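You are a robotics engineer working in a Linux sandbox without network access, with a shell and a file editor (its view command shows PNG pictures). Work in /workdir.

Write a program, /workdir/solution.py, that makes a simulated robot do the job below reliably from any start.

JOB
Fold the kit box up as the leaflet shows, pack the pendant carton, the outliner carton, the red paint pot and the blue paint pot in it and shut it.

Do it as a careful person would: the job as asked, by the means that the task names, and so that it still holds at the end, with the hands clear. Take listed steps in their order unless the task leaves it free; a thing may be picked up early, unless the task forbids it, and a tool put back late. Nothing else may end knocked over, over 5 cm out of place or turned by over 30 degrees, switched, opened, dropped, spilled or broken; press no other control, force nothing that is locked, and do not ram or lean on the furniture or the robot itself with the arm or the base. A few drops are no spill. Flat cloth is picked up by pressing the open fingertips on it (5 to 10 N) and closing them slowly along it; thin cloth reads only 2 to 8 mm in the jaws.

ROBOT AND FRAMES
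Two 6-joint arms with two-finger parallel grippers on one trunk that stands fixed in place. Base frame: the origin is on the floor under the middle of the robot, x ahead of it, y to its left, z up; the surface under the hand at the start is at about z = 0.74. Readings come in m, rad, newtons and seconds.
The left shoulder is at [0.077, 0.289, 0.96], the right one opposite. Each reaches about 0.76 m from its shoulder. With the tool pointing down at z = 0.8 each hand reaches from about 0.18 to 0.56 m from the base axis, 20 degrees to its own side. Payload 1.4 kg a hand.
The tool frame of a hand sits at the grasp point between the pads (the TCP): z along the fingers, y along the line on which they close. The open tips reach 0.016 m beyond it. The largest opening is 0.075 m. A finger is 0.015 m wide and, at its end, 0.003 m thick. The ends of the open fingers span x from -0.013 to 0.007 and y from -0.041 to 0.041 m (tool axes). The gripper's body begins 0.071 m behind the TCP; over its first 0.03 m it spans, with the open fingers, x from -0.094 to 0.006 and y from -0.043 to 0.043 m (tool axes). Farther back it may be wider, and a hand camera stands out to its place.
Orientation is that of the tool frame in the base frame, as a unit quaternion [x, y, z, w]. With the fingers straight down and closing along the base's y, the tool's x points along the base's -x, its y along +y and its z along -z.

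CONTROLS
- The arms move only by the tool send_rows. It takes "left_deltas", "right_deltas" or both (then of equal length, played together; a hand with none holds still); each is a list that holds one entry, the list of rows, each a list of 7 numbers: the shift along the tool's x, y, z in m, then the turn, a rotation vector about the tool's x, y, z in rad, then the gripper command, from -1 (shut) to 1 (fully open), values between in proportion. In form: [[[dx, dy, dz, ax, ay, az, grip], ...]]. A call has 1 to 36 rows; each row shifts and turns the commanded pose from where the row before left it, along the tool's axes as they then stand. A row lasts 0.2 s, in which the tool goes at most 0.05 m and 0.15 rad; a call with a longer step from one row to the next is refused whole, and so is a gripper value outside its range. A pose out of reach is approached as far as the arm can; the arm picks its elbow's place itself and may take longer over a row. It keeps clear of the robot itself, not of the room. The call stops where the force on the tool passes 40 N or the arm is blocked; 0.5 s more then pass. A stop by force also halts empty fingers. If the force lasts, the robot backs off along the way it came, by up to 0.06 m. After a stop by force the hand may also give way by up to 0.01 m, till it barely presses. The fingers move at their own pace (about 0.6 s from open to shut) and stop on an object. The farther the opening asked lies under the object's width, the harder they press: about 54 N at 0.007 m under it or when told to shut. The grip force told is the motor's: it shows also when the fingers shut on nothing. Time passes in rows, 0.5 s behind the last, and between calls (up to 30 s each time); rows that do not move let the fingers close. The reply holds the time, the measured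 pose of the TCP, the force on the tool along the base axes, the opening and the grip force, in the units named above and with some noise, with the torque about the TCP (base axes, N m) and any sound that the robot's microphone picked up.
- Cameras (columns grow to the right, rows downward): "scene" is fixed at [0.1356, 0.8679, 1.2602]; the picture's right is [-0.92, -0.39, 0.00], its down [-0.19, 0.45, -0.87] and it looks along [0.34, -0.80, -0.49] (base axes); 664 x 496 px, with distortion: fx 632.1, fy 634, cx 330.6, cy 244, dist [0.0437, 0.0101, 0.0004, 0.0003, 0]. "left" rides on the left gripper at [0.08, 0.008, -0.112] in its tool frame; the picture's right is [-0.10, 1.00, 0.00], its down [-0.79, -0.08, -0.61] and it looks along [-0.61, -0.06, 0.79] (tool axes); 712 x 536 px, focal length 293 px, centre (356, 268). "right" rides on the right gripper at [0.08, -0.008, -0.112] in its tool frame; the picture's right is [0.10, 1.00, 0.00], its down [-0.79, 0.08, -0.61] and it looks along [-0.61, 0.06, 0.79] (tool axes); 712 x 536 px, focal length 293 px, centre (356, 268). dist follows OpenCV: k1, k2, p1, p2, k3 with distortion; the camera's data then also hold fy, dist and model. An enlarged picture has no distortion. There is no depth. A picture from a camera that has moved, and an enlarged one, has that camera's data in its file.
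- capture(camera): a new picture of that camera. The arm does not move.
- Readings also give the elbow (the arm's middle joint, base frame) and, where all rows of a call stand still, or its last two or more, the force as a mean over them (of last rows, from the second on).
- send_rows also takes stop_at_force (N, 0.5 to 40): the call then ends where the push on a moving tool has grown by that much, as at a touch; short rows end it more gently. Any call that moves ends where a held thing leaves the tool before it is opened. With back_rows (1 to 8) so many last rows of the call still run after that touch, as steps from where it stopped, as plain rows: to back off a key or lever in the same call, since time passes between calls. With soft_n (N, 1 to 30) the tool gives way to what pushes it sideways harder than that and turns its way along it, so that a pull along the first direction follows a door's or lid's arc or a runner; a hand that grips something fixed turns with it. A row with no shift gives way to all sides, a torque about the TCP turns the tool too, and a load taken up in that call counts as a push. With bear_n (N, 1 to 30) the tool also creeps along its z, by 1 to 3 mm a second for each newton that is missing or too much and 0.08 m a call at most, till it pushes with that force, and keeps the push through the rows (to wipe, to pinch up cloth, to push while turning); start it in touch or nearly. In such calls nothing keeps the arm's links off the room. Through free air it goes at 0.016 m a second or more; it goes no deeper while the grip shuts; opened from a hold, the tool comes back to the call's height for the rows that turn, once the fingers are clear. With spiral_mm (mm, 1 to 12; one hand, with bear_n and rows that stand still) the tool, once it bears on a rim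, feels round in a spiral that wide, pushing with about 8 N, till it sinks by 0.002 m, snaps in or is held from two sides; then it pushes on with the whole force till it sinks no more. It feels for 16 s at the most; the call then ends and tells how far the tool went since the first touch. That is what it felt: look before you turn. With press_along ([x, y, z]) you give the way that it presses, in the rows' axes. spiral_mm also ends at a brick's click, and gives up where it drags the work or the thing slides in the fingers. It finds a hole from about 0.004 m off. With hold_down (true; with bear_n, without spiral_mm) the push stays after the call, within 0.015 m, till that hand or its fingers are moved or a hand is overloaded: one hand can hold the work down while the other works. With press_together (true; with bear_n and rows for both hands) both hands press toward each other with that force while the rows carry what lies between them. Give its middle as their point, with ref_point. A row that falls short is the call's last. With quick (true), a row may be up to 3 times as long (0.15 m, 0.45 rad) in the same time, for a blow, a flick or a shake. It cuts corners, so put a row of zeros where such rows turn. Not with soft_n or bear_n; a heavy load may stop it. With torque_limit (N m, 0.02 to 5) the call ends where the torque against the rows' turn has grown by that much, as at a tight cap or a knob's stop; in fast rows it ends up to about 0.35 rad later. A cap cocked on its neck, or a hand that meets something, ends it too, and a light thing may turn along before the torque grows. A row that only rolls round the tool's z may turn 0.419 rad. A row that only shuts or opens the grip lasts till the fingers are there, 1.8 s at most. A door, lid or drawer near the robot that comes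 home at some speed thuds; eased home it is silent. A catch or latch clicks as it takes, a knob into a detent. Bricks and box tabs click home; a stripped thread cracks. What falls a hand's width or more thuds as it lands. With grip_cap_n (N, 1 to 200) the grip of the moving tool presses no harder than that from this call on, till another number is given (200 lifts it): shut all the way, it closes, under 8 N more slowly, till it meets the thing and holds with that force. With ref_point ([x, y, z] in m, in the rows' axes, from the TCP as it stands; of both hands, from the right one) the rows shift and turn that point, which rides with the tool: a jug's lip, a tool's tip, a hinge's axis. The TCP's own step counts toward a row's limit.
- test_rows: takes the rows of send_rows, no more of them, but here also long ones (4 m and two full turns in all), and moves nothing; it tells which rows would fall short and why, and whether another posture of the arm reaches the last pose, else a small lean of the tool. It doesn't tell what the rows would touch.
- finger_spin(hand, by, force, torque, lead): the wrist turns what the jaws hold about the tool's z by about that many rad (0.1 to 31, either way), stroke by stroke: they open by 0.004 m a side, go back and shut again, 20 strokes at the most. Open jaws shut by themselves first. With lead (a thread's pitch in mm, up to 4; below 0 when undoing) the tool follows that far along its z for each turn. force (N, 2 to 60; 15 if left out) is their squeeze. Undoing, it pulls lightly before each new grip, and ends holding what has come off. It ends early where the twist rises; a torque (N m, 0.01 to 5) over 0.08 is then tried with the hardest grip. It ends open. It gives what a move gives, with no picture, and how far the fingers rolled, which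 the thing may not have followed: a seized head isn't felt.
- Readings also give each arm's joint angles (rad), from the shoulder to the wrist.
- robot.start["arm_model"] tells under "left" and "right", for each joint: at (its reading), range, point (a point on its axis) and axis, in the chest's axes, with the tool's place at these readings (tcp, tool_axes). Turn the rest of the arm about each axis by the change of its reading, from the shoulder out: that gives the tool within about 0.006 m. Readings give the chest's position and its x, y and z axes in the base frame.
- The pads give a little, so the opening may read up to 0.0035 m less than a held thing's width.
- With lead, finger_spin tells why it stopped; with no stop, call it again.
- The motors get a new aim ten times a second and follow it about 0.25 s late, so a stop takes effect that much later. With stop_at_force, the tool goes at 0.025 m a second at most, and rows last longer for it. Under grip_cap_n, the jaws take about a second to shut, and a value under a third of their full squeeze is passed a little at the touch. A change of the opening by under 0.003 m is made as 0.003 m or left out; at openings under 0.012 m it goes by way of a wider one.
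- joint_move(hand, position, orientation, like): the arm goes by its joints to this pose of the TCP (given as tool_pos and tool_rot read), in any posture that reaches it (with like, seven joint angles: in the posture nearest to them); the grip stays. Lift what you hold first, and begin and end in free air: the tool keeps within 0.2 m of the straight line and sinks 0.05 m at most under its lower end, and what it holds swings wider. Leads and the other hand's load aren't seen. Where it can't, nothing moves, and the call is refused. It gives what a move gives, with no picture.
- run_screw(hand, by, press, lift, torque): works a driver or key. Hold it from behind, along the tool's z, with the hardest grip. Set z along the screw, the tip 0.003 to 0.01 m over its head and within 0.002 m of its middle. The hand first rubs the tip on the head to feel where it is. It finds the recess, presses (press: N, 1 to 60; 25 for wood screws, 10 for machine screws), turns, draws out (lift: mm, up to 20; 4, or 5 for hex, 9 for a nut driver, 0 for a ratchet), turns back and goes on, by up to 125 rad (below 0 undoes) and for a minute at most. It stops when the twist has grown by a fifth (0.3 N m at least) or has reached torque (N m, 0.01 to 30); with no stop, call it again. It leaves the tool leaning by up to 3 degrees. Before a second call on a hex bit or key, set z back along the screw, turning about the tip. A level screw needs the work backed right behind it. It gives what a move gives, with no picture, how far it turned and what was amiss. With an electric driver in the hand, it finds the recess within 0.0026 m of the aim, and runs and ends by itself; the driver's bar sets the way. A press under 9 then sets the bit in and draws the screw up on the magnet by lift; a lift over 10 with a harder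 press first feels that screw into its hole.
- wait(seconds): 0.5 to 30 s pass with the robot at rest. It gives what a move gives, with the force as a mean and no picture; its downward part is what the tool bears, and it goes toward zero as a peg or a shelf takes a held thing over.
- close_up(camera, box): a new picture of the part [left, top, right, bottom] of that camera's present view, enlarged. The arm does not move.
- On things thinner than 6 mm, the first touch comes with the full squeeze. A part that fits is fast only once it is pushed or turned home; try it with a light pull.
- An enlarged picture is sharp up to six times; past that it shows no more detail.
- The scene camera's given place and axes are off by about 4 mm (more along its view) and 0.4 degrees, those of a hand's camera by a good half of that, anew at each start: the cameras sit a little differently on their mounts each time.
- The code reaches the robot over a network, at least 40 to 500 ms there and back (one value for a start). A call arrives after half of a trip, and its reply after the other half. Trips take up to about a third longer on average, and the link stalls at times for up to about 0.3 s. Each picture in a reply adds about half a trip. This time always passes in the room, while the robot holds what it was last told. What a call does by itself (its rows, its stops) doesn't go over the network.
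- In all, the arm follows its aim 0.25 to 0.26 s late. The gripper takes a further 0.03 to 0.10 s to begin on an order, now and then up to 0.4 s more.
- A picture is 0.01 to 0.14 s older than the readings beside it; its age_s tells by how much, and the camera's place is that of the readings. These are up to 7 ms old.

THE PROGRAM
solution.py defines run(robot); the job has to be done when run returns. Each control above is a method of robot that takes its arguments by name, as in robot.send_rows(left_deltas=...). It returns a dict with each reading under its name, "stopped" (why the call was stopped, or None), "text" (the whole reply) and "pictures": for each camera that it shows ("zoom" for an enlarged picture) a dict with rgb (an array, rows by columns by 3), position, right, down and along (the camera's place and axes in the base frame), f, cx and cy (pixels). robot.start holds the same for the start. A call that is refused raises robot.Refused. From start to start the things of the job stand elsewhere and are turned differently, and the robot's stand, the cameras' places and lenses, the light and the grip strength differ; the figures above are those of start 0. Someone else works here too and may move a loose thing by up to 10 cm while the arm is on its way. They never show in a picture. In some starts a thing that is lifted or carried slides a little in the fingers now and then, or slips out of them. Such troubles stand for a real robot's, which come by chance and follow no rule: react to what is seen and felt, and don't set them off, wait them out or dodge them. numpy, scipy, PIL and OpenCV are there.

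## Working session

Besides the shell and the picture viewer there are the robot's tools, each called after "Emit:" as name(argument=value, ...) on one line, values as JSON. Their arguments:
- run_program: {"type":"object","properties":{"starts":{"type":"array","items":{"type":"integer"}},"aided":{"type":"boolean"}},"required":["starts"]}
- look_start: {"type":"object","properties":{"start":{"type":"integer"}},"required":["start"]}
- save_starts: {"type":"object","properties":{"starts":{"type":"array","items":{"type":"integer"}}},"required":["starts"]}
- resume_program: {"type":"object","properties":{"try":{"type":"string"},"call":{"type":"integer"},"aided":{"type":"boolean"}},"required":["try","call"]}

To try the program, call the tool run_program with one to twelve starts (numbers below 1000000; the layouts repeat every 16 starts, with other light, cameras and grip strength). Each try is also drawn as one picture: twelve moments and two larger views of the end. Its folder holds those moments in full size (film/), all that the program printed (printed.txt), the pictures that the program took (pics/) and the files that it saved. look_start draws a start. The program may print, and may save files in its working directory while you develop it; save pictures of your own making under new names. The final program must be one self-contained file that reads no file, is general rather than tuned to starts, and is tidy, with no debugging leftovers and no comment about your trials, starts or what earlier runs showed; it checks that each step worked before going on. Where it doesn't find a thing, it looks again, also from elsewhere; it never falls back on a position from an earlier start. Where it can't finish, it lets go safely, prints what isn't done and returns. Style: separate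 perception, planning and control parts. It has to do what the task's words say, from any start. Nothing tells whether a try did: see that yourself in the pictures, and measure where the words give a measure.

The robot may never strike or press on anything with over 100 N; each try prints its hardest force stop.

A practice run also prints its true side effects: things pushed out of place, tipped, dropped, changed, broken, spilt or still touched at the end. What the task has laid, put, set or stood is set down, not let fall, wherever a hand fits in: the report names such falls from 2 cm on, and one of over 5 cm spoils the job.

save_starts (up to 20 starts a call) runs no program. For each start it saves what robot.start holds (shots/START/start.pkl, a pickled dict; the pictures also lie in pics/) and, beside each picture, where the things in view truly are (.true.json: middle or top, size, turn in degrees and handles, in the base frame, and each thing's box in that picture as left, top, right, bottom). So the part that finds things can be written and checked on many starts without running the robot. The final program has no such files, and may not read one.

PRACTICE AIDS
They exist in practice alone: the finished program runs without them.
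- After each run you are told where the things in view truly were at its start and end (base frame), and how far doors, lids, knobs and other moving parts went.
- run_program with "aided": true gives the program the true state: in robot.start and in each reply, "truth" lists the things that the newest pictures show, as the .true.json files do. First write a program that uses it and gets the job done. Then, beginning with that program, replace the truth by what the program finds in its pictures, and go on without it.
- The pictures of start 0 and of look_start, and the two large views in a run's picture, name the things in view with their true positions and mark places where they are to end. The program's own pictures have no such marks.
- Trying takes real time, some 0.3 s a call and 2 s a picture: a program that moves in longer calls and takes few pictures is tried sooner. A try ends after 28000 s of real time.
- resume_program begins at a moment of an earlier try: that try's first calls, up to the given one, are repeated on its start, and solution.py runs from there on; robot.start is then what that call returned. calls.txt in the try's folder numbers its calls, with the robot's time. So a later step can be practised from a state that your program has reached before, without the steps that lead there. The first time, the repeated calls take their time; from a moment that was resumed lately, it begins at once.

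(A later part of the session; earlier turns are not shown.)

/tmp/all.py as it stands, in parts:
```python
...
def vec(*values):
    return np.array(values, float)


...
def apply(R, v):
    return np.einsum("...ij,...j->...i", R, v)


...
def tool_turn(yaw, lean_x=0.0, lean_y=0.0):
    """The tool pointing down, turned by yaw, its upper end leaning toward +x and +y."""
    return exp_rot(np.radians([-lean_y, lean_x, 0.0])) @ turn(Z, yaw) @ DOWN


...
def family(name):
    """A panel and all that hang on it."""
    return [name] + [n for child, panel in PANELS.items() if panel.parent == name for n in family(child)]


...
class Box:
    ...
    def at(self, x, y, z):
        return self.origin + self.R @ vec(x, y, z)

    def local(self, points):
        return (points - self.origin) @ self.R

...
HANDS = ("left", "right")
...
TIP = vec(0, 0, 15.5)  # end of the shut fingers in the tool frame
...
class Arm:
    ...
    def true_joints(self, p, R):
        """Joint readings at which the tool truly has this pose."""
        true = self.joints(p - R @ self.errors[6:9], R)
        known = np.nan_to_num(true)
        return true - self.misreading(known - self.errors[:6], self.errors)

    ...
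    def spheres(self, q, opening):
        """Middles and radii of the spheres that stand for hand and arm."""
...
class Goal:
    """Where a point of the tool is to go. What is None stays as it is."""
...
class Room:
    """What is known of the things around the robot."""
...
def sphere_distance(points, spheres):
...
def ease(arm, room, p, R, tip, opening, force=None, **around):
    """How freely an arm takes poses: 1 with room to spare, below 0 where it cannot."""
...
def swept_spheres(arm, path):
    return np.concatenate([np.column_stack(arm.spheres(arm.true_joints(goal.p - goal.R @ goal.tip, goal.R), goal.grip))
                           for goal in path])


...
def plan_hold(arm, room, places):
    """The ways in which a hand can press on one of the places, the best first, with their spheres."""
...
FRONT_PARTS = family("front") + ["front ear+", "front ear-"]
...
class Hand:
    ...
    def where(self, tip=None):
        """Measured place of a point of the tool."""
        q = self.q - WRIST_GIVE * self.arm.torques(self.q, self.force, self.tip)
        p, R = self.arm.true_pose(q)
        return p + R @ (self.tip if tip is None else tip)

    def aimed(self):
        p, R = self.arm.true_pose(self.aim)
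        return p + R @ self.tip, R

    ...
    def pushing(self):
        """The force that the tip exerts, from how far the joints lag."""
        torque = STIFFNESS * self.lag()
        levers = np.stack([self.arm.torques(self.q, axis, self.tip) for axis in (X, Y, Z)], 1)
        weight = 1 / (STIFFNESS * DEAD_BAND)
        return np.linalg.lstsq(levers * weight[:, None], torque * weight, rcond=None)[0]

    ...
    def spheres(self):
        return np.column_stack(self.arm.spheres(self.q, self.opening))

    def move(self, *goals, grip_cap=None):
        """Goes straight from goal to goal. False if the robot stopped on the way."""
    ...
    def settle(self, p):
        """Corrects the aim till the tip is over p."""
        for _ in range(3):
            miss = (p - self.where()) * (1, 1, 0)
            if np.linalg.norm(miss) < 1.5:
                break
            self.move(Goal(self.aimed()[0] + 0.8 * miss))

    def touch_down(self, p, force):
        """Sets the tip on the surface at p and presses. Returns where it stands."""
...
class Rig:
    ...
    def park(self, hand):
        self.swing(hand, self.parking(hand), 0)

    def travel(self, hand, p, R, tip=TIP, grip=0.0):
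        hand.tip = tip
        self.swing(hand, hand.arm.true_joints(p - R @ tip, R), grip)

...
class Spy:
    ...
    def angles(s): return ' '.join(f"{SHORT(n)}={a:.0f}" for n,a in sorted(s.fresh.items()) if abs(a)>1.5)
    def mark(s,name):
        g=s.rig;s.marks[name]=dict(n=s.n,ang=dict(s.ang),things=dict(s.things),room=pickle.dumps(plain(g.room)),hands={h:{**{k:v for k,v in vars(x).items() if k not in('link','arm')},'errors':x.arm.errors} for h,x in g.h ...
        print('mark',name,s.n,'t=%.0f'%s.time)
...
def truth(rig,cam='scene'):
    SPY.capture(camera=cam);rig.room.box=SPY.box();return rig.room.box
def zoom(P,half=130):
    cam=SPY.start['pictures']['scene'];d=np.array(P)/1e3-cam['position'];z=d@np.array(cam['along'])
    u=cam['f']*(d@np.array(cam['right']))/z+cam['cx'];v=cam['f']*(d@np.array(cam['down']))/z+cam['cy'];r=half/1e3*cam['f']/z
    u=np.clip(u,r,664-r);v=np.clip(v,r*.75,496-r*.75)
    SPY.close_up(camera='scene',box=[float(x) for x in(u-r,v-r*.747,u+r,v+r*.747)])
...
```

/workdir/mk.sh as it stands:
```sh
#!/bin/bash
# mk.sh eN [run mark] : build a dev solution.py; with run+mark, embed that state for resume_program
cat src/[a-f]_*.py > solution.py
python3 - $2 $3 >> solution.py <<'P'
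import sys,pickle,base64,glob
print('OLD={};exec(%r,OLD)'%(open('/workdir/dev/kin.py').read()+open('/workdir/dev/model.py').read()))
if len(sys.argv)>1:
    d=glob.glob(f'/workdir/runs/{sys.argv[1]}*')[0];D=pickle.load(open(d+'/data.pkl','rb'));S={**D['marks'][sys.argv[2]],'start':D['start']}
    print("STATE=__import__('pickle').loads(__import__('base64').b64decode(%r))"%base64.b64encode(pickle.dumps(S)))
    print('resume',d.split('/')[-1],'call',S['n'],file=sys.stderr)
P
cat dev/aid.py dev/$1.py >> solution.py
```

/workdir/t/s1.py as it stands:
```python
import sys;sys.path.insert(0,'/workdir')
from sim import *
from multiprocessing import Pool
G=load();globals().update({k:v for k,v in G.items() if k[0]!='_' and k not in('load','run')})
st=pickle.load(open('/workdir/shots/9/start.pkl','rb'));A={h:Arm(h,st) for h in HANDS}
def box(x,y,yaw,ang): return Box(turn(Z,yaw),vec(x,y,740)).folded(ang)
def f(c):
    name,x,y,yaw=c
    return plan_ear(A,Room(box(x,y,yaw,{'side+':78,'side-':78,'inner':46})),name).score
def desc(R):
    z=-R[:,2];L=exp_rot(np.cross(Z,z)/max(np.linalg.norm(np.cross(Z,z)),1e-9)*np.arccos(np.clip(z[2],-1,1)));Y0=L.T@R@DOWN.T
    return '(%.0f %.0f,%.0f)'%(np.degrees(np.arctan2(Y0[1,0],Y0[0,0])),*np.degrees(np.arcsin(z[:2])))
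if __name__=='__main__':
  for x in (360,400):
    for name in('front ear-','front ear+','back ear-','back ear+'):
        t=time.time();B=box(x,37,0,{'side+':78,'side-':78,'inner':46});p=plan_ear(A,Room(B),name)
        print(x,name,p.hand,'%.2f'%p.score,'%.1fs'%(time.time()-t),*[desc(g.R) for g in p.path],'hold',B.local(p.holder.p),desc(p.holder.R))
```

View /tmp/m.png

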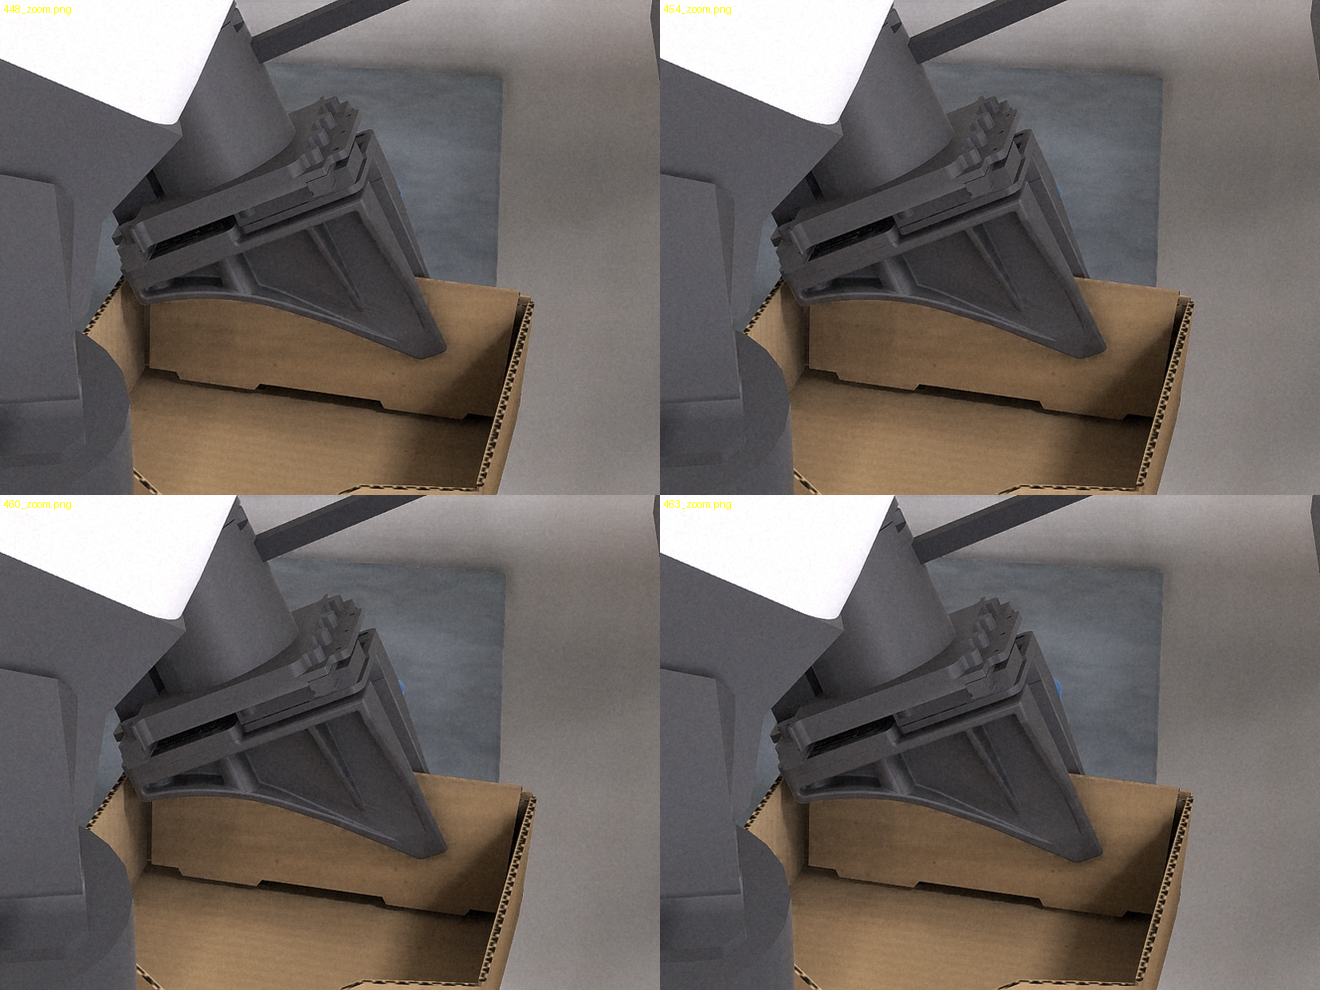

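```bash
cd /workdir && cat > dev/e17.py <<'E'
def st(rig,tag,h):
    B=truth(rig);zoom(B.at(0,-70,70),130);print(tag,'w %.1f f %.1f'%(h.opening,h.squeeze),B.local(h.where()),h.pushing(),'z %.1f'%(SPY.things['kit box']['centre'][2]*1e3-740),SPY.angles());return B
def main(rig):
    R,L=rig.hands['right'],rig.hands['left']
    B=truth(rig);rig.park(L)
    R.force=0*X;R.trim=0*R.trim
    R.move(Goal(R.where(TIP)+vec(40,70,0),tip=TIP,speed=10));B=st(rig,'carried',R);print(B.origin,B.yaw)
    R.move(Goal(B.at(0,-70,35),grip=30,speed=6));B=st(rig,'loose',R)
    rig.travel(L,B.at(0,108,50),B.R@tool_turn(0,0,10));L.touch_down(B.at(0,108,3),24);B=truth(rig)
    T=B.R@tool_turn(0,-15,0)
    R.move(Goal(B.at(-52,-70,30),T,speed=10));R.settle(B.at(-50,-70,30));B=st(rig,'settled',R)
    R.move(Goal(R.where()-7*B.R[:,1]-8*Z,grip=13,speed=4),Goal(),Goal());B=st(rig,'shut',R)
    foot=L.where();L.move(Goal(foot+3*Z),Goal(foot+100*Z));B=st(rig,'alone',R)
    hold=plan_hold(L.arm,rig.room,np.array([B.at(x,-76,60) for x in(58,45)]));h,s=hold(R.spheres(),1);print(s,B.local(h.p),B.R.T@h.R)
    rig.travel(L,h.p+40*Z,h.R,h.tip);L.touch_down(h.p,6);st(rig,'6',L)
    for f in(12,18,24,30,35):
        L.move(Goal(L.where(),force=-f*Z));st(rig,f,L)
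    R.move(Goal(grip=0),Goal(),Goal(),grip_cap=25);st(rig,'pinch',L)
    L.move(Goal(L.where()+3*Z),Goal(L.where()+60*Z));st(rig,'off',L)
    for w in (22,34,50):
        R.move(Goal(grip=w),Goal(),Goal());st(rig,'open %d'%w,R)
    R.move(Goal(R.where()+80*Z));st(rig,'free',R);SPY.mark('latched')
E
./mk.sh e17 028 pinched
```

```text
resume 028_start9 call 369
```

Emit:
resume_program(try="028_start9", call=369, aided=true)

```text
start 9: the program ran to its end; ended at 701 s after 68 calls; force stops 0; side effects: none; picture: runs/034_start9/film.png
truly, at the start (base frame, m): kit box middle [0.352, 0.036, 0.741], turned 2.0 degrees; pendant carton middle [0.513, -0.124, 0.75], turned -108.0 degrees; kit box inside top [0.352, 0.038, 0.743], turned 2.0 degrees; outliner carton middle [0.46, -0.248, 0.75], turned 120.0 degrees; red paint pot middle [0.482, -0.34, 0.752], turned 46.0 degrees; blue paint pot middle [0.301, -0.224, 0.752], turned -71.0 degrees; kit box left side middle [0.249, 0.033, 0.741], turned to -0.0 degrees (shut 90.0, open 0.0); kit box left front ear middle [0.252, -0.075, 0.741], turned to -0.0 degrees (shut 90.0, open 0.0); kit box front wall middle [0.355, -0.072, 0.741], turned to -0.0 degrees (shut 90.0, open 0.0); kit box left back ear middle [0.246, 0.14, 0.741], turned to 0.0 degrees (shut 90.0, open 0.0); kit box back wall middle [0.348, 0.144, 0.741], turned to -0.0 degrees (shut 90.0, open 0.0); kit box wall top middle [0.356, -0.102, 0.741], turned to -0.0 degrees (shut 90.0, open 0.0); kit box inner wall middle [0.357, -0.132, 0.741], turned to -0.0 degrees (shut 90.0, open 0.0); kit box right side middle [0.455, 0.039, 0.741], turned to -0.0 degrees (shut 90.0, open 0.0); kit box right front ear middle [0.458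, -0.068, 0.741], turned to -0.0 degrees (shut 90.0, open 0.0); kit box right back ear middle [0.451, 0.147, 0.741], turned to 0.0 degrees (shut 90.0, open 0.0)
truly, at the end (base frame, m): kit box middle [0.383, 0.097, 0.742], turned 1.0 degrees; pendant carton middle [0.513, -0.124, 0.75], turned -108.0 degrees; kit box inside top [0.383, 0.099, 0.743], turned 1.0 degrees; outliner carton middle [0.46, -0.248, 0.75], turned 120.0 degrees; red paint pot middle [0.482, -0.34, 0.752], turned 46.0 degrees; blue paint pot middle [0.301, -0.224, 0.752], turned -71.0 degrees; kit box inner wall middle [0.384, 0.008, 0.798], turned to 70.7 degrees (shut 90.0, open 0.0); kit box right front ear middle [0.437, 0.017, 0.773], turned to 83.7 degrees (shut 90.0, open 0.0); kit box wall top middle [0.385, -0.017, 0.787], turned to 38.9 degrees (shut 90.0, open 0.0); kit box left front ear middle [0.333, 0.017, 0.772], turned to 87.2 degrees (shut 90.0, open 0.0); kit box front wall middle [0.385, -0.001, 0.762], turned to 51.7 degrees (shut 90.0, open 0.0); kit box right side middle [0.464, 0.098, 0.768], turned to 80.0 degrees (shut 90.0, open 0.0); kit box left side middle [0.302, 0.096, 0.768], turned to 80.9 degrees (shut 90.0, open 0.0); kit box right back ear middle [0.437, 0.189, 0.772], turned to 65.4 degrees (shut 90.0, open 0.0); kit box left back ear middle [0.329, 0.184, 0.772], turned to 71.4 degrees (shut 90.0, open 0.0); kit box back wall middle [0.382, 0.206, 0.741], turned to -0.0 degrees (shut 90.0, open 0.0)
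truly, parts that move: kit box left side turns from 90 (shut) to 0 (open) degrees: -0 at the start, -0 to 88.3 on the way, 80.9 at the end; kit box left front ear turns from 90 (shut) to 0 (open) degrees: -0 at the start, -0 to 91.1 on the way, 87.2 at the end; kit box front wall turns from 90 (shut) to 0 (open) degrees: -0 at the start, -0 to 90.6 on the way, 51.7 at the end; kit box left back ear turns from 90 (shut) to 0 (open) degrees: 0 at the start, 0 to 71.5 on the way, 71.4 at the end; kit box back wall turns from 90 (shut) to 0 (open) degrees: -0 at the start, -1.5 to 0.2 on the way, -0 at the end; kit box wall top turns from 90 (shut) to 0 (open) degrees: -0 at the start, -0 to 72.8 on the way, 38.9 at the end; kit box inner wall turns from 90 (shut) to 0 (open) degrees: -0 at the start, -0 to 124.3 on the way, 70.7 at the end; kit box right side turns from 90 (shut) to 0 (open) degrees: -0 at the start, -0 to 88.3 on the way, 80 at the end
carried w 8.1 f 39.2 [ -1.6 -76.6  35.5] [ 0.2  0.7 -0.3] z 3.0 be+=65 be-=72 front=90 fe+=90 fe-=90 inner=121 s+=88 s-=88 top=58
[384. 101. 740.] 1.0
loose w 30.3 f 1.2 [ -2.2 -67.9  37.7] [0.1 0.1 0.1] z 2.0 be+=65 be-=72 front=87 fe+=89 fe-=89 inner=97 s+=87 s-=87 top=42
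settled w 30.3 f 0.7 [-49.2 -67.2  38.9] [-1.3 -0.5 -2.6] z 1.0 be+=70 be-=72 front=88 fe-=89 inner=100 s+=85 s-=85 top=39
shut w 15.5 f 18.5 [-49.4 -73.4  37.6] [ 0.8  0.6 -3.6] z 1.0 be+=69 be-=72 front=90 fe-=90 inner=115 s+=87 s-=87 top=48
alone w 13.7 f 3.1 [-49.6 -74.   37.4] [ 0.9  0.7 -3.7] z 1.0 be+=66 be-=72 front=90 fe+=90 fe-=90 inner=118 s-=87 top=49
0.7887361170753584 [ 45. -76.  60.] [[-0.9  0.4 -0.3]
 [ 0.5  0.7 -0.6]
 [-0.  -0.6 -0.8]]
6 w 0.0 f 38.5 [ 42.5 -78.5  56.5] [ 0.1 -0.3 -7.4] z 1.0 be+=66 be-=71 front=90 fe+=90 fe-=90 inner=118 s+=87 s-=87 top=49
12 w 0.0 f 37.9 [ 41.5 -78.8  55.9] [ -0.1   0.1 -12.8] z 1.0 be+=66 be-=71 front=90 fe+=90 fe-=90 inner=118 s+=88 s-=88 top=49
18 w 0.0 f 38.7 [ 40.4 -79.2  54.9] [ -0.1   0.8 -17.7] z 1.0 be+=66 be-=71 front=90 fe+=90 fe-=90 inner=112 s+=88 s-=88 top=56
STOP stopped in row 3 (right hand): the held thing left the tool; the commanded pose is now the measured one []
24 w 0.0 f 38.4 [ 43.8 -76.3  53.7] [-0.4  0.4  0.4] z 2.0 be+=66 be-=71 front=90 fe+=90 fe-=90 inner=106 s+=88 s-=88 top=67
30 w 0.0 f 38.6 [ 40.7 -76.2  51.6] [  0.9   1.  -29.4] z 1.0 be+=66 be-=71 front=89 fe+=90 fe-=90 inner=100 s+=88 s-=88 top=73
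35 w 0.0 f 39.0 [ 39.2 -75.5  50.1] [  1.8   1.4 -32.9] z 1.0 be+=66 be-=71 front=89 fe+=90 fe-=90 inner=100 s+=88 s-=88 top=73
pinch w 0.0 f 38.4 [ 38.7 -75.   49.4] [  1.9   1.6 -32.4] z 1.0 be+=66 be-=71 front=90 fe+=91 fe-=91 inner=103 s+=88 s-=88 top=70
off w 0.0 f 38.4 [ 41.5 -77.8 112.8] [0.  1.1 3.7] z 2.0 be+=66 be-=71 front=90 fe+=90 fe-=90 inner=112 s+=88 s-=88 top=68
open 22 w 22.0 f 0.2 [-49.3 -73.   35.8] [ 1.   0.7 -3.6] z 1.0 be+=66 be-=71 front=88 fe+=89 fe-=89 inner=99 s+=88 s-=88 top=55
open 34 w 34.0 f 0.2 [-49.5 -72.8  35.8] [ 1.1  0.7 -3.6] z 2.0 be+=66 be-=71 front=87 fe+=89 fe-=89 inner=93 s+=88 s-=88 top=51
open 50 w 50.0 f 0.5 [-49.2 -72.4  35.8] [ 1.   0.6 -3.6] z 1.0 be+=66 be-=71 front=86 fe+=89 fe-=89 inner=88 s+=87 s-=87 top=48
free w 50.0 f 0.0 [-48.3 -73.9 127. ] [ 0.9  0.5 -3.9] z 2.0 be+=65 be-=71 front=52 fe+=84 fe-=87 inner=71 s+=80 s-=81 top=39
mark latched 437 t=701
```

```bash
cd /workdir && python3 - <<'E'
s=open('dev/e17.py').read()
a=s.index("    foot=L.where();L.move(Goal(foot+3*Z)")
s=s[:a]+'''    R.move(Goal(R.aimed()[0]-15*Z,grip=18));R.move(Goal(grip=0),Goal(),Goal(),Goal(),grip_cap=8);st(rig,'cap',R)
    foot=L.where();L.move(Goal(foot+3*Z),Goal(foot+100*Z));B=st(rig,'alone',R)
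    hold=plan_hold(L.arm,rig.room,np.array([B.at(x,-76,60) for x in(58,45)]));h,s=hold(R.spheres(),1);print(s,B.local(h.p),B.R.T@h.R)
    rig.travel(L,h.p+40*Z,h.R,h.tip);L.touch_down(h.p,6);st(rig,'6',L);SPY.mark('onknee')
    for f in(18,24,30,35):
        L.move(Goal(L.where(),force=-f*Z));st(rig,f,L);print(R.opening,R.squeeze)
    L.move(Goal(L.where()+3*Z),Goal(L.where()+60*Z));st(rig,'off',L)
    for w in (22,50):
        R.move(Goal(grip=w),Goal(),Goal());st(rig,'open %d'%w,R)
    R.move(Goal(R.where()+80*Z));st(rig,'free',R);SPY.mark('latched')
'''
open('dev/e17.py','w').write(s)
E
./mk.sh e17 028 pinched
```

```text
resume 028_start9 call 369
```

Emit:
resume_program(try="028_start9", call=369, aided=true)

```text
start 9: the program ran to its end; ended at 699 s after 63 calls; force stops 2, the hardest at 40 N; side effects: none; picture: runs/035_start9/film.png
truly, at the start (base frame, m): kit box middle [0.352, 0.036, 0.741], turned 2.0 degrees; pendant carton middle [0.513, -0.124, 0.75], turned -108.0 degrees; kit box inside top [0.352, 0.038, 0.743], turned 2.0 degrees; outliner carton middle [0.46, -0.248, 0.75], turned 120.0 degrees; red paint pot middle [0.482, -0.34, 0.752], turned 46.0 degrees; blue paint pot middle [0.301, -0.224, 0.752], turned -71.0 degrees; kit box left side middle [0.249, 0.033, 0.741], turned to -0.0 degrees (shut 90.0, open 0.0); kit box left front ear middle [0.252, -0.075, 0.741], turned to -0.0 degrees (shut 90.0, open 0.0); kit box front wall middle [0.355, -0.072, 0.741], turned to -0.0 degrees (shut 90.0, open 0.0); kit box left back ear middle [0.246, 0.14, 0.741], turned to 0.0 degrees (shut 90.0, open 0.0); kit box back wall middle [0.348, 0.144, 0.741], turned to -0.0 degrees (shut 90.0, open 0.0); kit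 box wall top middle [0.356, -0.102, 0.741], turned to -0.0 degrees (shut 90.0, open 0.0); kit box inner wall middle [0.357, -0.132, 0.741], turned to -0.0 degrees (shut 90.0, open 0.0); kit box right side middle [0.455, 0.039, 0.741], turned to -0.0 degrees (shut 90.0, open 0.0); kit box right front ear middle [0.458, -0.068, 0.741], turned to -0.0 degrees (shut 90.0, open 0.0); kit box right back ear middle [0.451, 0.147, 0.741], turned to 0.0 degrees (shut 90.0, open 0.0)
truly, at the end (base frame, m): kit box middle [0.38, 0.127, 0.742], turned 2.0 degrees; pendant carton middle [0.513, -0.124, 0.75], turned -108.0 degrees; kit box inside top [0.38, 0.129, 0.743], turned 2.0 degrees; outliner carton middle [0.46, -0.248, 0.75], turned 120.0 degrees; red paint pot middle [0.482, -0.34, 0.752], turned 46.0 degrees; blue paint pot middle [0.301, -0.224, 0.752], turned -71.0 degrees; kit box inner wall middle [0.384, 0.037, 0.8], turned to 71.9 degrees (shut 90.0, open 0.0); kit box left front ear middle [0.332, 0.046, 0.772], turned to 86.9 degrees (shut 90.0, open 0.0); kit box right front ear middle [0.437, 0.048, 0.773], turned to 83.5 degrees (shut 90.0, open 0.0); kit box wall top middle [0.385, 0.013, 0.787], turned to 34.0 degrees (shut 90.0, open 0.0); kit box front wall middle [0.384, 0.029, 0.762], turned to 51.7 degrees (shut 90.0, open 0.0); kit box left side middle [0.3, 0.124, 0.768], turned to 80.9 degrees (shut 90.0, open 0.0); kit box right side middle [0.462, 0.13, 0.768], turned to 78.8 degrees (shut 90.0, open 0.0); kit box left back ear middle [0.324, 0.213, 0.772], turned to 71.1 degrees (shut 90.0, open 0.0); kit box right back ear middle [0.432, 0.22, 0.773], turned to 65.1 degrees (shut 90.0, open 0.0); kit box back wall middle [0.376, 0.235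, 0.742], turned to -0.0 degrees (shut 90.0, open 0.0)
truly, parts that move: kit box left side turns from 90 (shut) to 0 (open) degrees: -0 at the start, -0 to 88 on the way, 80.9 at the end; kit box left front ear turns from 90 (shut) to 0 (open) degrees: -0 at the start, -0 to 90 on the way, 86.9 at the end; kit box front wall turns from 90 (shut) to 0 (open) degrees: -0 at the start, -0 to 90.6 on the way, 51.7 at the end; kit box left back ear turns from 90 (shut) to 0 (open) degrees: 0 at the start, 0 to 71.5 on the way, 71.1 at the end; kit box back wall turns from 90 (shut) to 0 (open) degrees: -0 at the start, -1.6 to 0.1 on the way, -0 at the end; kit box wall top turns from 90 (shut) to 0 (open) degrees: -0 at the start, -0 to 60.4 on the way, 34 at the end; kit box inner wall turns from 90 (shut) to 0 (open) degrees: -0 at the start, -0 to 124.3 on the way, 71.9 at the end; kit box right side turns from 90 (shut) to 0 (open) degrees: -0 at the start, -0 to 88 on the way, 78.8 at the end
  37.7] [0.1 0.1 0.1] z 2.0 be+=65 be-=72 front=87 fe+=89 fe-=89 inner=96 s+=87 s-=87 top=42
settled w 30.3 f 0.6 [-50.2 -66.8  37.8] [-1.5 -0.5 -1.8] z 1.0 be+=70 be-=72 front=88 fe-=89 inner=100 s-=85 top=39
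shut w 14.1 f 9.1 [-49.  -74.5  37. ] [ 0.7  0.8 -3.9] z 1.0 be+=70 be-=71 front=90 fe-=90 inner=118 s-=87 top=48
cap w 8.4 f 40.8 [-48.5 -76.5  23.1] [ 0.7  1.  -4.4] z 1.0 be+=70 be-=71 front=90 fe-=90 inner=122 s+=88 s-=88 top=58
alone w 8.8 f 10.4 [-48.5 -76.4  22.6] [ 0.7  1.  -4.2] z 1.0 be+=66 be-=71 front=90 fe+=90 fe-=90 inner=120 s+=88 s-=88 top=60
0.7629750086769209 [ 58. -76.  60.] [[-0.1  1.  -0.3]
 [ 0.8 -0.1 -0.6]
 [-0.6 -0.3 -0.8]]
6 w 0.0 f 39.0 [ 59.1 -83.2  50.9] [-0.1  1.4 -5.8] z 2.0 be+=66 be-=71 front=90 fe+=90 fe-=90 inner=119 s+=88 s-=88 top=60
mark onknee 408 t=683
18 w 0.0 f 38.6 [ 61.1 -91.8  34. ] [ -0.3   3.6 -12.4] z 1.0 be+=66 be-=71 front=90 fe+=90 fe-=90 inner=119 s+=88 s-=88 top=60
8.9 10.8
STOP stopped in row 3 (left hand): the force on the tool passed its limit at 40 N (the readings are from after the stop); the commanded pose is now the measured one []
24 w 0.0 f 0.0 [  65.1 -107.7   12.5] [-0.5  0.2 -0.2] z 2.0 be+=66 be-=71 front=90 fe+=90 fe-=90 inner=119 s+=88 s-=88 top=60
8.9 11.1
STOP stopped in row 8 (left hand): the force on the tool passed its limit at 40 N (the readings are from after the stop); the commanded pose is now the measured one ['row 8 (row 8: the arm would meet the other arm; short by 0.008 m and 0.017 rad)']
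30 w 0.0 f 0.2 [  63.7 -114.6   -3. ] [-0.5  0.1 -0.4] z 4.0 be+=66 be-=71 front=90 fe+=90 fe-=90 inner=119 s+=88 s-=88 top=60
9.5 9.6
STOP None ['row 4 (row 4: the arm would meet the other arm; short by 0.012 m and 0.035 rad)']
35 w 0.0 f 0.1 [  61.9 -115.8   -4.5] [  0.1   0.9 -14.2] z 4.0 be+=66 be-=71 front=90 fe+=90 fe-=90 inner=119 s+=88 s-=88 top=60
9.4 9.1
off w 0.0 f 0.1 [  68.8 -113.6   72.2] [-0.6 -0.  -1.1] z 4.0 back=-2 be+=66 be-=71 front=90 fe+=90 fe-=90 inner=119 s+=88 s-=88 top=60
open 22 w 22.2 f 1.1 [-47.3 -70.9  24.3] [ 1.2 -0.6 -4. ] z 2.0 be+=65 be-=71 front=89 fe+=90 fe-=90 inner=110 s+=88 s-=88 top=50
open 50 w 50.3 f 0.1 [-47.3 -70.9  24.3] [ 1.2 -0.6 -4. ] z 1.0 be+=65 be-=71 front=88 fe+=89 fe-=89 inner=99 s+=87 s-=87 top=45
STOP None ['row 4 (row 4: the arm would meet the other arm; short by 0.01 m and 0.0 rad)']
free w 50.2 f 0.0 [-46.  -77.7  94.5] [ 0.2 -1.6 -2.4] z 2.0 be+=65 be-=71 front=52 fe+=84 fe-=87 inner=72 s+=79 s-=81 top=34
mark latched 432 t=699
```

```bash
cd /workdir && python3 - <<'E'
s=open('dev/e17.py').read()
a=s.index("    T=B.R@tool_turn(0,-15,0)")
s=s[:a]+'''    T=B.R@tool_turn(0,10,0)
    R.move(Goal(B.at(-60,-70,32),T,speed=10));R.settle(B.at(-60,-70,32));B=st(rig,'settled',R)
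    R.move(Goal(R.aimed()[0]-5*B.R[:,1]-8*Z,grip=20,speed=4));B=st(rig,'shut',R)
    R.move(Goal(R.aimed()[0],B.R@tool_turn(0,27,0),speed=8));B=st(rig,'lean',R)
    foot=L.where();L.move(Goal(foot+3*Z),Goal(foot+100*Z));rig.park(L);B=st(rig,'alone',R);SPY.mark('lean')
    R.move(Goal(grip=0),Goal(),Goal(),Goal(),grip_cap=8);st(rig,'cap',R)
    for z in range(3):
        R.move(Goal(R.aimed()[0]-10*Z,speed=5));st(rig,z,R)
    corner=vec(-85,0,-71)
    for f in(18,25,30,35):
        R.move(Goal(R.where(corner),tip=corner,force=-f*Z));B=st(rig,f,R);print(B.local(R.where(TIP)))
    R.move(Goal(R.where()+3*Z))
    for w in (22,50):
        R.move(Goal(grip=w),Goal(),Goal());st(rig,'open %d'%w,R)
    R.move(Goal(R.where()+80*Z));st(rig,'free',R);SPY.mark('latched')
'''
open('dev/e17.py','w').write(s)
E
./mk.sh e17 028 pinched
```

```text
resume 028_start9 call 369
```

Emit:
resume_program(try="028_start9", call=369, aided=true)

```text
start 9: the program ran to its end; ended at 680 s after 43 calls; force stops 0; side effects: kit box front is still touched; kit box inner is still touched; picture: runs/036_start9/film.png
truly, at the start (base frame, m): kit box middle [0.352, 0.036, 0.741], turned 2.0 degrees; pendant carton middle [0.513, -0.124, 0.75], turned -108.0 degrees; kit box inside top [0.352, 0.038, 0.743], turned 2.0 degrees; outliner carton middle [0.46, -0.248, 0.75], turned 120.0 degrees; red paint pot middle [0.482, -0.34, 0.752], turned 46.0 degrees; blue paint pot middle [0.301, -0.224, 0.752], turned -71.0 degrees; kit box left side middle [0.249, 0.033, 0.741], turned to -0.0 degrees (shut 90.0, open 0.0); kit box left front ear middle [0.252, -0.075, 0.741], turned to -0.0 degrees (shut 90.0, open 0.0); kit box front wall middle [0.355, -0.072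, 0.741], turned to -0.0 degrees (shut 90.0, open 0.0); kit box left back ear middle [0.246, 0.14, 0.741], turned to 0.0 degrees (shut 90.0, open 0.0); kit box back wall middle [0.348, 0.144, 0.741], turned to -0.0 degrees (shut 90.0, open 0.0); kit box wall top middle [0.356, -0.102, 0.741], turned to -0.0 degrees (shut 90.0, open 0.0); kit box inner wall middle [0.357, -0.132, 0.741], turned to -0.0 degrees (shut 90.0, open 0.0); kit box right side middle [0.455, 0.039, 0.741], turned to -0.0 degrees (shut 90.0, open 0.0); kit box right front ear middle [0.458, -0.068, 0.741], turned to -0.0 degrees (shut 90.0, open 0.0); kit box right back ear middle [0.451, 0.147, 0.741], turned to 0.0 degrees (shut 90.0, open 0.0)
truly, at the end (base frame, m): kit box middle [0.383, 0.099, 0.742], turned -3.0 degrees; pendant carton middle [0.513, -0.124, 0.75], turned -108.0 degrees; kit box inside top [0.383, 0.1, 0.743], turned -3.0 degrees; blue paint pot middle [0.301, -0.224, 0.752], turned -71.0 degrees; kit box left front ear middle [0.331, 0.022, 0.769], turned to 90.0 degrees (shut 90.0, open 0.0); kit box wall top middle [0.379, 0.02, 0.796], turned to 56.8 degrees (shut 90.0, open 0.0); kit box inner wall middle [0.379, 0.024, 0.772], turned to 120.2 degrees (shut 90.0, open 0.0); kit box front wall middle [0.379, 0.017, 0.768], turned to 90.4 degrees (shut 90.0, open 0.0); kit box left side middle [0.305, 0.102, 0.769], turned to 87.7 degrees (shut 90.0, open 0.0); kit box right front ear middle [0.427, 0.018, 0.769], turned to 90.0 degrees (shut 90.0, open 0.0); kit box right side middle [0.46, 0.095, 0.769], turned to 87.7 degrees (shut 90.0, open 0.0); kit box left back ear middle [0.337, 0.188, 0.77], turned to 71.4 degrees (shut 90.0, open 0.0); kit box back wall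 middle [0.388, 0.207, 0.742], turned to -0.4 degrees (shut 90.0, open 0.0); kit box right back ear middle [0.438, 0.186, 0.77], turned to 65.5 degrees (shut 90.0, open 0.0); kit box left lid wing middle [0.3, 0.317, 0.742], turned to 0.1 degrees (shut 90.0, open 0.0); kit box lid middle [0.392, 0.31, 0.742], turned to -0.1 degrees (shut 90.0, open 0.0)
truly, parts that move: kit box left side turns from 90 (shut) to 0 (open) degrees: -0 at the start, -0 to 87.8 on the way, 87.7 at the end; kit box left front ear turns from 90 (shut) to 0 (open) degrees: -0 at the start, -0 to 90 on the way, 90 at the end; kit box front wall turns from 90 (shut) to 0 (open) degrees: -0 at the start, -0 to 90.6 on the way, 90.4 at the end; kit box left back ear turns from 90 (shut) to 0 (open) degrees: 0 at the start, 0 to 71.5 on the way, 71.4 at the end; kit box back wall turns from 90 (shut) to 0 (open) degrees: -0 at the start, -1.5 to 0.3 on the way, -0.4 at the end; kit box wall top turns from 90 (shut) to 0 (open) degrees: -0 at the start, -0 to 58.1 on the way, 56.8 at the end; kit box inner wall turns from 90 (shut) to 0 (open) degrees: -0 at the start, -0 to 124.3 on the way, 120.2 at the end; kit box right side turns from 90 (shut) to 0 (open) degrees: -0 at the start, -0 to 87.8 on the way, 87.7 at the end
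carried w 8.1 f 39.9 [ -1.4 -76.4  35.8] [ 0.2  0.7 -0.2] z 3.0 be+=65 be-=72 front=90 fe+=90 fe-=90 inner=121 s+=88 s-=88 top=58
[384. 101. 740.] 1.0
loose w 30.3 f 0.7 [ -1.7 -66.8  37.6] [-0.   0.1  0.2] z 2.0 be+=65 be-=72 front=87 fe+=89 fe-=89 inner=97 s+=87 s-=87 top=42
settled w 30.3 f 0.7 [-58.2 -69.1  36.2] [-1.5 -1.  -1.5] z 1.0 be+=69 be-=72 front=88 fe-=89 inner=100 s-=85 top=40
shut w 21.5 f 7.1 [-57.6 -72.7  35.8] [-1.7 -0.9 -2.8] z 1.0 be+=69 be-=71 front=89 fe-=90 inner=110 s-=86 top=42
lean w 20.3 f 2.3 [-59.2 -72.2  35.7] [-2.5 -1.4 -3.7] z 1.0 be+=69 be-=71 front=89 fe-=90 inner=111 s+=86 s-=86 top=45
STOP stopped in row 10 (right hand): the held thing left the tool; the commanded pose is now the measured one []
alone w 20.2 f 1.3 [-59.  -72.8  35.3] [-2.1 -1.1 -4.4] z 1.0 be+=66 be-=71 front=89 fe+=90 fe-=90 inner=111 s+=87 s-=87 top=46
mark lean 400 t=672
cap w 10.3 f 11.1 [-60.4 -75.9  35.2] [-2.  -1.2 -4.4] z 2.0 be+=66 be-=71 front=90 fe+=90 fe-=90 inner=122 s+=88 s-=88 top=53
0 w 9.8 f 8.3 [-61.1 -76.5  33.9] [-2.2 -0.9 -5.7] z 2.0 be+=66 be-=71 front=90 fe+=90 fe-=90 inner=121 s+=88 s-=88 top=56
1 w 9.7 f 8.0 [-59.2 -75.9  34. ] [-2.5 -0.4 -7.3] z 2.0 be+=66 be-=71 front=90 fe+=90 fe-=90 inner=120 s+=88 s-=88 top=56
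2 w 9.7 f 7.7 [-58.8 -76.2  33.1] [-2.9  0.3 -9.5] z 2.0 be+=66 be-=71 front=90 fe+=90 fe-=90 inner=120 s+=88 s-=88 top=57
TROUBLE the right hand cannot reach where it has to go
```

```bash
cd /workdir && sed -i 's/R.where(TIP)+vec(40,70,0)/R.where(TIP)+vec(15,0,0)/' dev/e17.py && sed -i 's/R.move(Goal(R.aimed()\[0\]-5\*B.R\[:,1\]-8\*Z,grip=20,speed=4))/R.move(Goal(R.aimed()[0]-12*Z,speed=4))/; s/R.move(Goal(grip=0),Goal(),Goal(),Goal(),grip_cap=8)/R.move(Goal(B.at(-60,-78,22),grip=0),Goal(),Goal(),Goal(),grip_cap=8)/' dev/e17.py && ./mk.sh e17 028 pinched
```

```text
resume 028_start9 call 369
```

Emit:
resume_program(try="028_start9", call=369, aided=true)

```text
start 9: the program ran to its end; ended at 692 s after 64 calls; force stops 0; side effects: none; picture: runs/037_start9/film.png
truly, at the start (base frame, m): kit box middle [0.352, 0.036, 0.741], turned 2.0 degrees; pendant carton middle [0.513, -0.124, 0.75], turned -108.0 degrees; kit box inside top [0.352, 0.038, 0.743], turned 2.0 degrees; outliner carton middle [0.46, -0.248, 0.75], turned 120.0 degrees; red paint pot middle [0.482, -0.34, 0.752], turned 46.0 degrees; blue paint pot middle [0.301, -0.224, 0.752], turned -71.0 degrees; kit box left side middle [0.249, 0.033, 0.741], turned to -0.0 degrees (shut 90.0, open 0.0); kit box left front ear middle [0.252, -0.075, 0.741], turned to -0.0 degrees (shut 90.0, open 0.0); kit box front wall middle [0.355, -0.072, 0.741], turned to -0.0 degrees (shut 90.0, open 0.0); kit box left back ear middle [0.246, 0.14, 0.741], turned to 0.0 degrees (shut 90.0, open 0.0); kit box back wall middle [0.348, 0.144, 0.741], turned to -0.0 degrees (shut 90.0, open 0.0); kit box wall top middle [0.356, -0.102, 0.741], turned to -0.0 degrees (shut 90.0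, open 0.0); kit box inner wall middle [0.357, -0.132, 0.741], turned to -0.0 degrees (shut 90.0, open 0.0); kit box right side middle [0.455, 0.039, 0.741], turned to -0.0 degrees (shut 90.0, open 0.0); kit box right front ear middle [0.458, -0.068, 0.741], turned to -0.0 degrees (shut 90.0, open 0.0); kit box right back ear middle [0.451, 0.147, 0.741], turned to 0.0 degrees (shut 90.0, open 0.0)
truly, at the end (base frame, m): kit box middle [0.356, 0.048, 0.742], turned -1.0 degrees; pendant carton middle [0.513, -0.124, 0.75], turned -108.0 degrees; kit box inside top [0.356, 0.05, 0.743], turned -1.0 degrees; outliner carton middle [0.46, -0.248, 0.75], turned 120.0 degrees; red paint pot middle [0.482, -0.34, 0.752], turned 46.0 degrees; blue paint pot middle [0.301, -0.224, 0.752], turned -71.0 degrees; kit box inner wall middle [0.354, -0.044, 0.801], turned to 71.7 degrees (shut 90.0, open 0.0); kit box left front ear middle [0.303, -0.031, 0.772], turned to 87.2 degrees (shut 90.0, open 0.0); kit box wall top middle [0.353, -0.067, 0.787], turned to 31.5 degrees (shut 90.0, open 0.0); kit box front wall middle [0.354, -0.05, 0.762], turned to 51.6 degrees (shut 90.0, open 0.0); kit box left side middle [0.275, 0.05, 0.768], turned to 80.9 degrees (shut 90.0, open 0.0); kit box right front ear middle [0.407, -0.035, 0.773], turned to 83.5 degrees (shut 90.0, open 0.0); kit box right side middle [0.438, 0.046, 0.768], turned to 78.8 degrees (shut 90.0, open 0.0); kit box left back ear middle [0.305, 0.137, 0.772], turned to 71.3 degrees (shut 90.0, open 0.0); kit box left lid wing middle [0.269, 0.265, 0.742], turned to 0.1 degrees (shut 90.0, open 0.0); kit box right back ear middle [0.414, 0.137, 0.773], turned to 65.3 degrees (shut 90.0, open 0.0)
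truly, parts that move: kit box left side turns from 90 (shut) to 0 (open) degrees: -0 at the start, -0 to 87.8 on the way, 80.9 at the end; kit box left front ear turns from 90 (shut) to 0 (open) degrees: -0 at the start, -0 to 90 on the way, 87.2 at the end; kit box front wall turns from 90 (shut) to 0 (open) degrees: -0 at the start, -0 to 90.6 on the way, 51.6 at the end; kit box left back ear turns from 90 (shut) to 0 (open) degrees: 0 at the start, 0 to 71.5 on the way, 71.3 at the end; kit box back wall turns from 90 (shut) to 0 (open) degrees: -0 at the start, -1.5 to -0 on the way, 0 at the end; kit box wall top turns from 90 (shut) to 0 (open) degrees: -0 at the start, -0 to 57.9 on the way, 31.5 at the end; kit box inner wall turns from 90 (shut) to 0 (open) degrees: -0 at the start, -0 to 124.3 on the way, 71.7 at the end; kit box right side turns from 90 (shut) to 0 (open) degrees: -0 at the start, -0 to 87.7 on the way, 78.8 at the end
carried w 8.1 f 39.9 [  0.7 -79.2  34.3] [0.2 0.3 0.7] z 4.0 be+=65 be-=72 front=90 fe+=90 fe-=90 inner=121 s+=88 s-=88 top=58
[356.  34. 740.] 1.0
loose w 30.3 f 1.2 [ -0.4 -67.9  36.5] [ 0.2 -0.1 -0.1] z 1.0 be+=65 be-=72 front=87 fe+=89 fe-=89 inner=97 s+=87 s-=87 top=41
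settled w 30.3 f 0.6 [-56.3 -69.9  32.6] [-1.  -1.3 -0.1] z 1.0 be+=67 be-=71 front=89 fe-=89 inner=103 s+=86 s-=86 top=40
shut w 30.3 f 0.7 [-60.  -69.3  26.2] [-0.7 -1.1 -2.3] z 1.0 be+=67 be-=71 front=89 fe-=90 inner=106 s+=86 s-=86 top=42
lean w 30.2 f 0.3 [-60.9 -69.8  30.1] [-0.9 -1.1 -2.1] z 1.0 be+=67 be-=71 front=89 fe-=89 inner=104 s+=86 s-=86 top=43
alone w 30.2 f 0.8 [-60.2 -69.9  31.4] [-1.4 -0.9 -3.4] z 2.0 be+=66 be-=71 front=89 fe+=89 fe-=89 inner=103 s+=86 s-=86 top=43
mark lean 399 t=670
cap w 24.1 f 6.8 [-61.1 -71.8  32.5] [-0.3 -0.9 -2.2] z 3.0 be+=66 be-=71 front=89 fe+=90 fe-=90 inner=109 s+=86 s-=86 top=44
0 w 23.7 f 4.8 [-61.7 -71.5  31.8] [-0.8 -0.4 -4.1] z 4.0 be+=66 be-=71 front=89 fe+=90 fe-=90 inner=112 s+=86 s-=86 top=45
1 w 21.3 f 7.8 [-60.1 -72.8  31.7] [-1.4  0.2 -6.6] z 4.0 be+=66 be-=71 front=89 fe+=90 fe-=90 inner=111 s+=87 s-=87 top=47
2 w 21.3 f 7.3 [-59.4 -73.3  31.4] [-2.   0.8 -9. ] z 3.0 be+=66 be-=71 front=89 fe+=90 fe-=90 inner=111 s+=87 s-=87 top=47
18 w 21.2 f 6.8 [ 49.7 -66.3  71. ] [  0.5  -0.7 -17.2] z 2.0 be+=66 be-=71 front=89 fe+=90 fe-=90 inner=111 s+=87 s-=87 top=48
[-65.  -72.1  32.2]
25 w 21.2 f 7.1 [ 48.8 -67.2  68.2] [  0.1  -0.1 -22.7] z 2.0 be+=66 be-=71 front=89 fe+=90 fe-=90 inner=111 s+=87 s-=87 top=48
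[-66.  -74.7  29.9]
30 w 21.5 f 8.9 [ 49.  -67.3  67.7] [  0.1   0.1 -28.8] z 2.0 be+=66 be-=71 front=89 fe+=90 fe-=90 inner=107 s+=87 s-=87 top=52
[-65.4 -74.7  28.2]
35 w 21.8 f 10.2 [ 46.5 -68.6  61.8] [  0.1  -0.1 -31.9] z 2.0 be+=66 be-=71 front=89 fe+=90 fe-=90 inner=104 s+=87 s-=87 top=56
[-68.2 -76.6  23.4]
open 22 w 21.0 f 7.1 [ 51.5 -66.6  71.5] [-1.  -0.2 -1.9] z 2.0 be+=66 be-=71 front=89 fe+=90 fe-=90 inner=108 s+=87 s-=87 top=53
open 50 w 49.9 f 0.0 [ 50.8 -73.5  72.5] [-0.4 -0.7 -2.4] z 1.0 be+=65 be-=71 front=88 fe+=89 fe-=89 inner=97 s+=85 s-=85 top=44
free w 49.9 f 0.0 [ 51.6 -74.  155.2] [ 0.6 -0.9 -1.3] z 2.0 be+=65 be-=71 front=52 fe+=84 fe-=87 inner=72 s+=79 s-=81 top=32
mark latched 433 t=691
```

```bash
cd /workdir
cat > t/s2.py <<'E'
import sys;sys.path.insert(0,'/workdir');sys.path.insert(0,'/workdir/t')
from s1 import *
ang={'side+':88,'side-':88,'front':90,'top':58,'inner':121,'front ear+':90,'front ear-':90,'back ear+':66,'back ear-':70}
HULL=np.array([(x,y,TIP[2]-up) for up,back,half in((0,-7,3),(25,-33,6)) for x in(6,back) for y in(half,-half)])
def sole(R,across):
    "width and middle of the level part of the fingers' underside, seen along a wall"
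    P=HULL@R.T;u,z=P@across,P[:,2]
    a,b=(z+0.3*u).argmin(),(z-0.3*u).argmin()
    return u[b]-u[a],(HULL[a]+HULL[b])/2
grid=[(yaw,x,y) for yaw in range(-150,151,15) for x in range(-40,41,10) for y in range(-40,41,10) if np.hypot(x,y)<42]
TU=np.array([tool_turn(*g) for g in grid]);LE=np.array([np.hypot(*g[1:]) for g in grid])
def scan(pose):
  B=box(*pose,ang);room=Room(B);res=[]
  S=[sole(R,B.R[:,1]) for R in TU];W=np.array([s[0] for s in S]);T=np.array([s[1] for s in S]);ok=W>11
  xs=(-58,-40,40,58);R=np.tile(TU[ok],(4,1,1));tip=np.tile(T[ok],(4,1));P=np.repeat([B.at(x,-76,60) for x in xs],ok.sum(),0);w=np.tile(W[ok],4);le=np.tile(LE[ok],4)
  for hand,other in(HANDS[::-1],):
    e=np.minimum(ease(A[other],room,P,R,tip,0,-33*Z,ignore=family('front')),ease(A[other],room,P+30*Z,R,tip,0));k=e>.2
    if not k.any(): continue
    M,rad=A[other].spheres(A[other].true_joints(P-apply(R,tip),R)[k],0)
    for x,flip,aside in itertools.product((-52,0,50),(0,180),(-30,-15,0,15,30)):
        g=Goal(B.at(x,-78,22),B.R@tool_turn(flip,aside,0),TIP,10.)
        ep=ease(A[hand],room,g.p[None],g.R[None],TIP,10,ignore=FRONT_PARTS)[0]
        if ep<.2: continue
        gap=(sphere_distance(M,swept_spheres(A[hand],[g]))-rad).min(-1)
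        tot=np.minimum(np.minimum(e[k],ep),gap/25)-.004*le[k]-.004*abs(aside);j=tot.argmax()
        res.append((tot[j],hand,x,flip,aside,'gap %.0f e %.1f w %.0f'%(gap[j],e[k][j],w[k][j]),B.local(P[k][j])[0].round(),desc(R[k][j])))
  res.sort(key=lambda r:-r[0]);return res
if __name__=='__main__':
  poses=[(x,y,yaw) for yaw in(-20,0,20) for x in(355,385) for y in(0,50,100,150)]
  with Pool(2) as P:
    for pose,res in zip(poses,P.map(scan,poses)): print(pose,*(['%.2f'%res[0][0],*res[0][2:]] if res else []))
E
time python3 t/s2.py
```

```text
(355, 0, -20) -0.12 0 0 -15 gap 2 e 0.6 w 12 -40.0 (-90 -30,-10)
(355, 50, -20) 0.05 -52 0 0 gap 5 e 0.5 w 35 58.0 (75 29,19)
(355, 100, -20) 0.20 -52 0 0 gap 6 e 1.0 w 14 58.0 (30 10,-0)
(355, 150, -20) 0.34 -52 0 0 gap 13 e 0.4 w 12 58.0 (45 20,-0)
(385, 0, -20) 0.02 -52 0 -15 gap 2 e 0.3 w 14 58.0 (60 -0,-0)
(385, 50, -20) 0.52 -52 0 -15 gap 16 e 0.6 w 14 58.0 (45 10,10)
(385, 100, -20) 0.53 -52 0 -15 gap 16 e 1.0 w 14 58.0 (45 10,10)
(385, 150, -20) 0.74 -52 0 -15 gap 21 e 1.0 w 14 58.0 (45 10,-0)
(355, 0, 0) 0.22 -52 0 -15 gap 8 e 0.5 w 14 58.0 (60 -0,-0)
(355, 50, 0) 0.22 -52 0 -15 gap 13 e 1.0 w 13 58.0 (45 -0,-0)
(355, 100, 0) 0.22 -52 0 -15 gap 13 e 1.0 w 13 58.0 (45 -0,-0)
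(355, 150, 0) 0.22 -52 0 -15 gap 13 e 1.0 w 13 58.0 (45 -0,-0)
(385, 0, 0) -0.23 0 0 -15 gap -1 e 0.2 w 11 -58.0 (-60 -29,-19)
(385, 50, 0) 0.47 -52 0 -15 gap 13 e 0.9 w 13 58.0 (45 -0,-0)
(385, 100, 0) 0.70 -52 0 -15 gap 24 e 0.8 w 14 58.0 (60 10,10)
(385, 150, 0) 0.74 -52 0 -15 gap 22 e 0.9 w 11 58.0 (60 10,-0)
(355, 0, 20) 0.25 -52 0 -15 gap 15 e 0.4 w 11 58.0 (-45 -0,20)
(355, 50, 20) 0.69 -52 0 -15 gap 22 e 1.0 w 12 58.0 (-75 10,20)
(355, 100, 20) 0.74 -52 0 -15 gap 26 e 1.0 w 14 58.0 (75 10,-0)
(355, 150, 20) 0.74 -52 0 -15 gap 24 e 1.0 w 13 58.0 (60 10,-0)
(385, 0, 20) -0.23 -52 0 -15 gap -2 e 0.3 w 11 40.0 (-45 -0,20)
(385, 50, 20) 0.45 -52 0 -15 gap 15 e 0.7 w 11 58.0 (-45 -0,20)
(385, 100, 20) 0.69 -52 0 -15 gap 22 e 1.0 w 12 58.0 (-75 10,20)
(385, 150, 20) 0.73 -52 0 -15 gap 30 e 1.0 w 14 58.0 (75 10,10)
real	0m10.016s
user	0m16.218s
sys	0m1.198s
```

```bash
cd /workdir && python3 - <<'E'
s=open('dev/e17.py').read()
s=s.replace('vec(15,0,0)','vec(38,80,0)')
a=s.index("    T=B.R@tool_turn(0,10,0)")
s=s[:a]+'''    T=B.R@tool_turn(0,-15,0)
    R.move(Goal(B.at(-52,-70,25),T,speed=10));R.settle(B.at(-52,-70,25));B=st(rig,'settled',R)
    foot=L.where();L.move(Goal(foot+3*Z),Goal(foot+100*Z))
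    R.move(Goal(R.where()-6*B.R[:,1]-5*Z,grip=0),Goal(),Goal(),Goal(),Goal(),grip_cap=8);B=st(rig,'cap',R)
    p=B.at(56,-75.5,59.5);T=B.R@tool_turn(60,8,6)
    rig.travel(L,p+40*Z,T,TIP);SPY.mark('over');L.touch_down(p,6);st(rig,'6',L)
    for f in(18,24,30,35):
        L.move(Goal(L.where(),force=-f*Z));st(rig,f,L);print(R.opening,R.squeeze)
    L.move(Goal(L.where()+3*Z),Goal(L.where()+60*Z));st(rig,'off',L);rig.park(L)
    for w in (22,50):
        R.move(Goal(grip=w),Goal(),Goal());st(rig,'open %d'%w,R)
    R.move(Goal(R.where()+80*Z));st(rig,'free',R);SPY.mark('latched')
'''
open('dev/e17.py','w').write(s)
E
./mk.sh e17 028 pinched
```

```text
resume 028_start9 call 369
```

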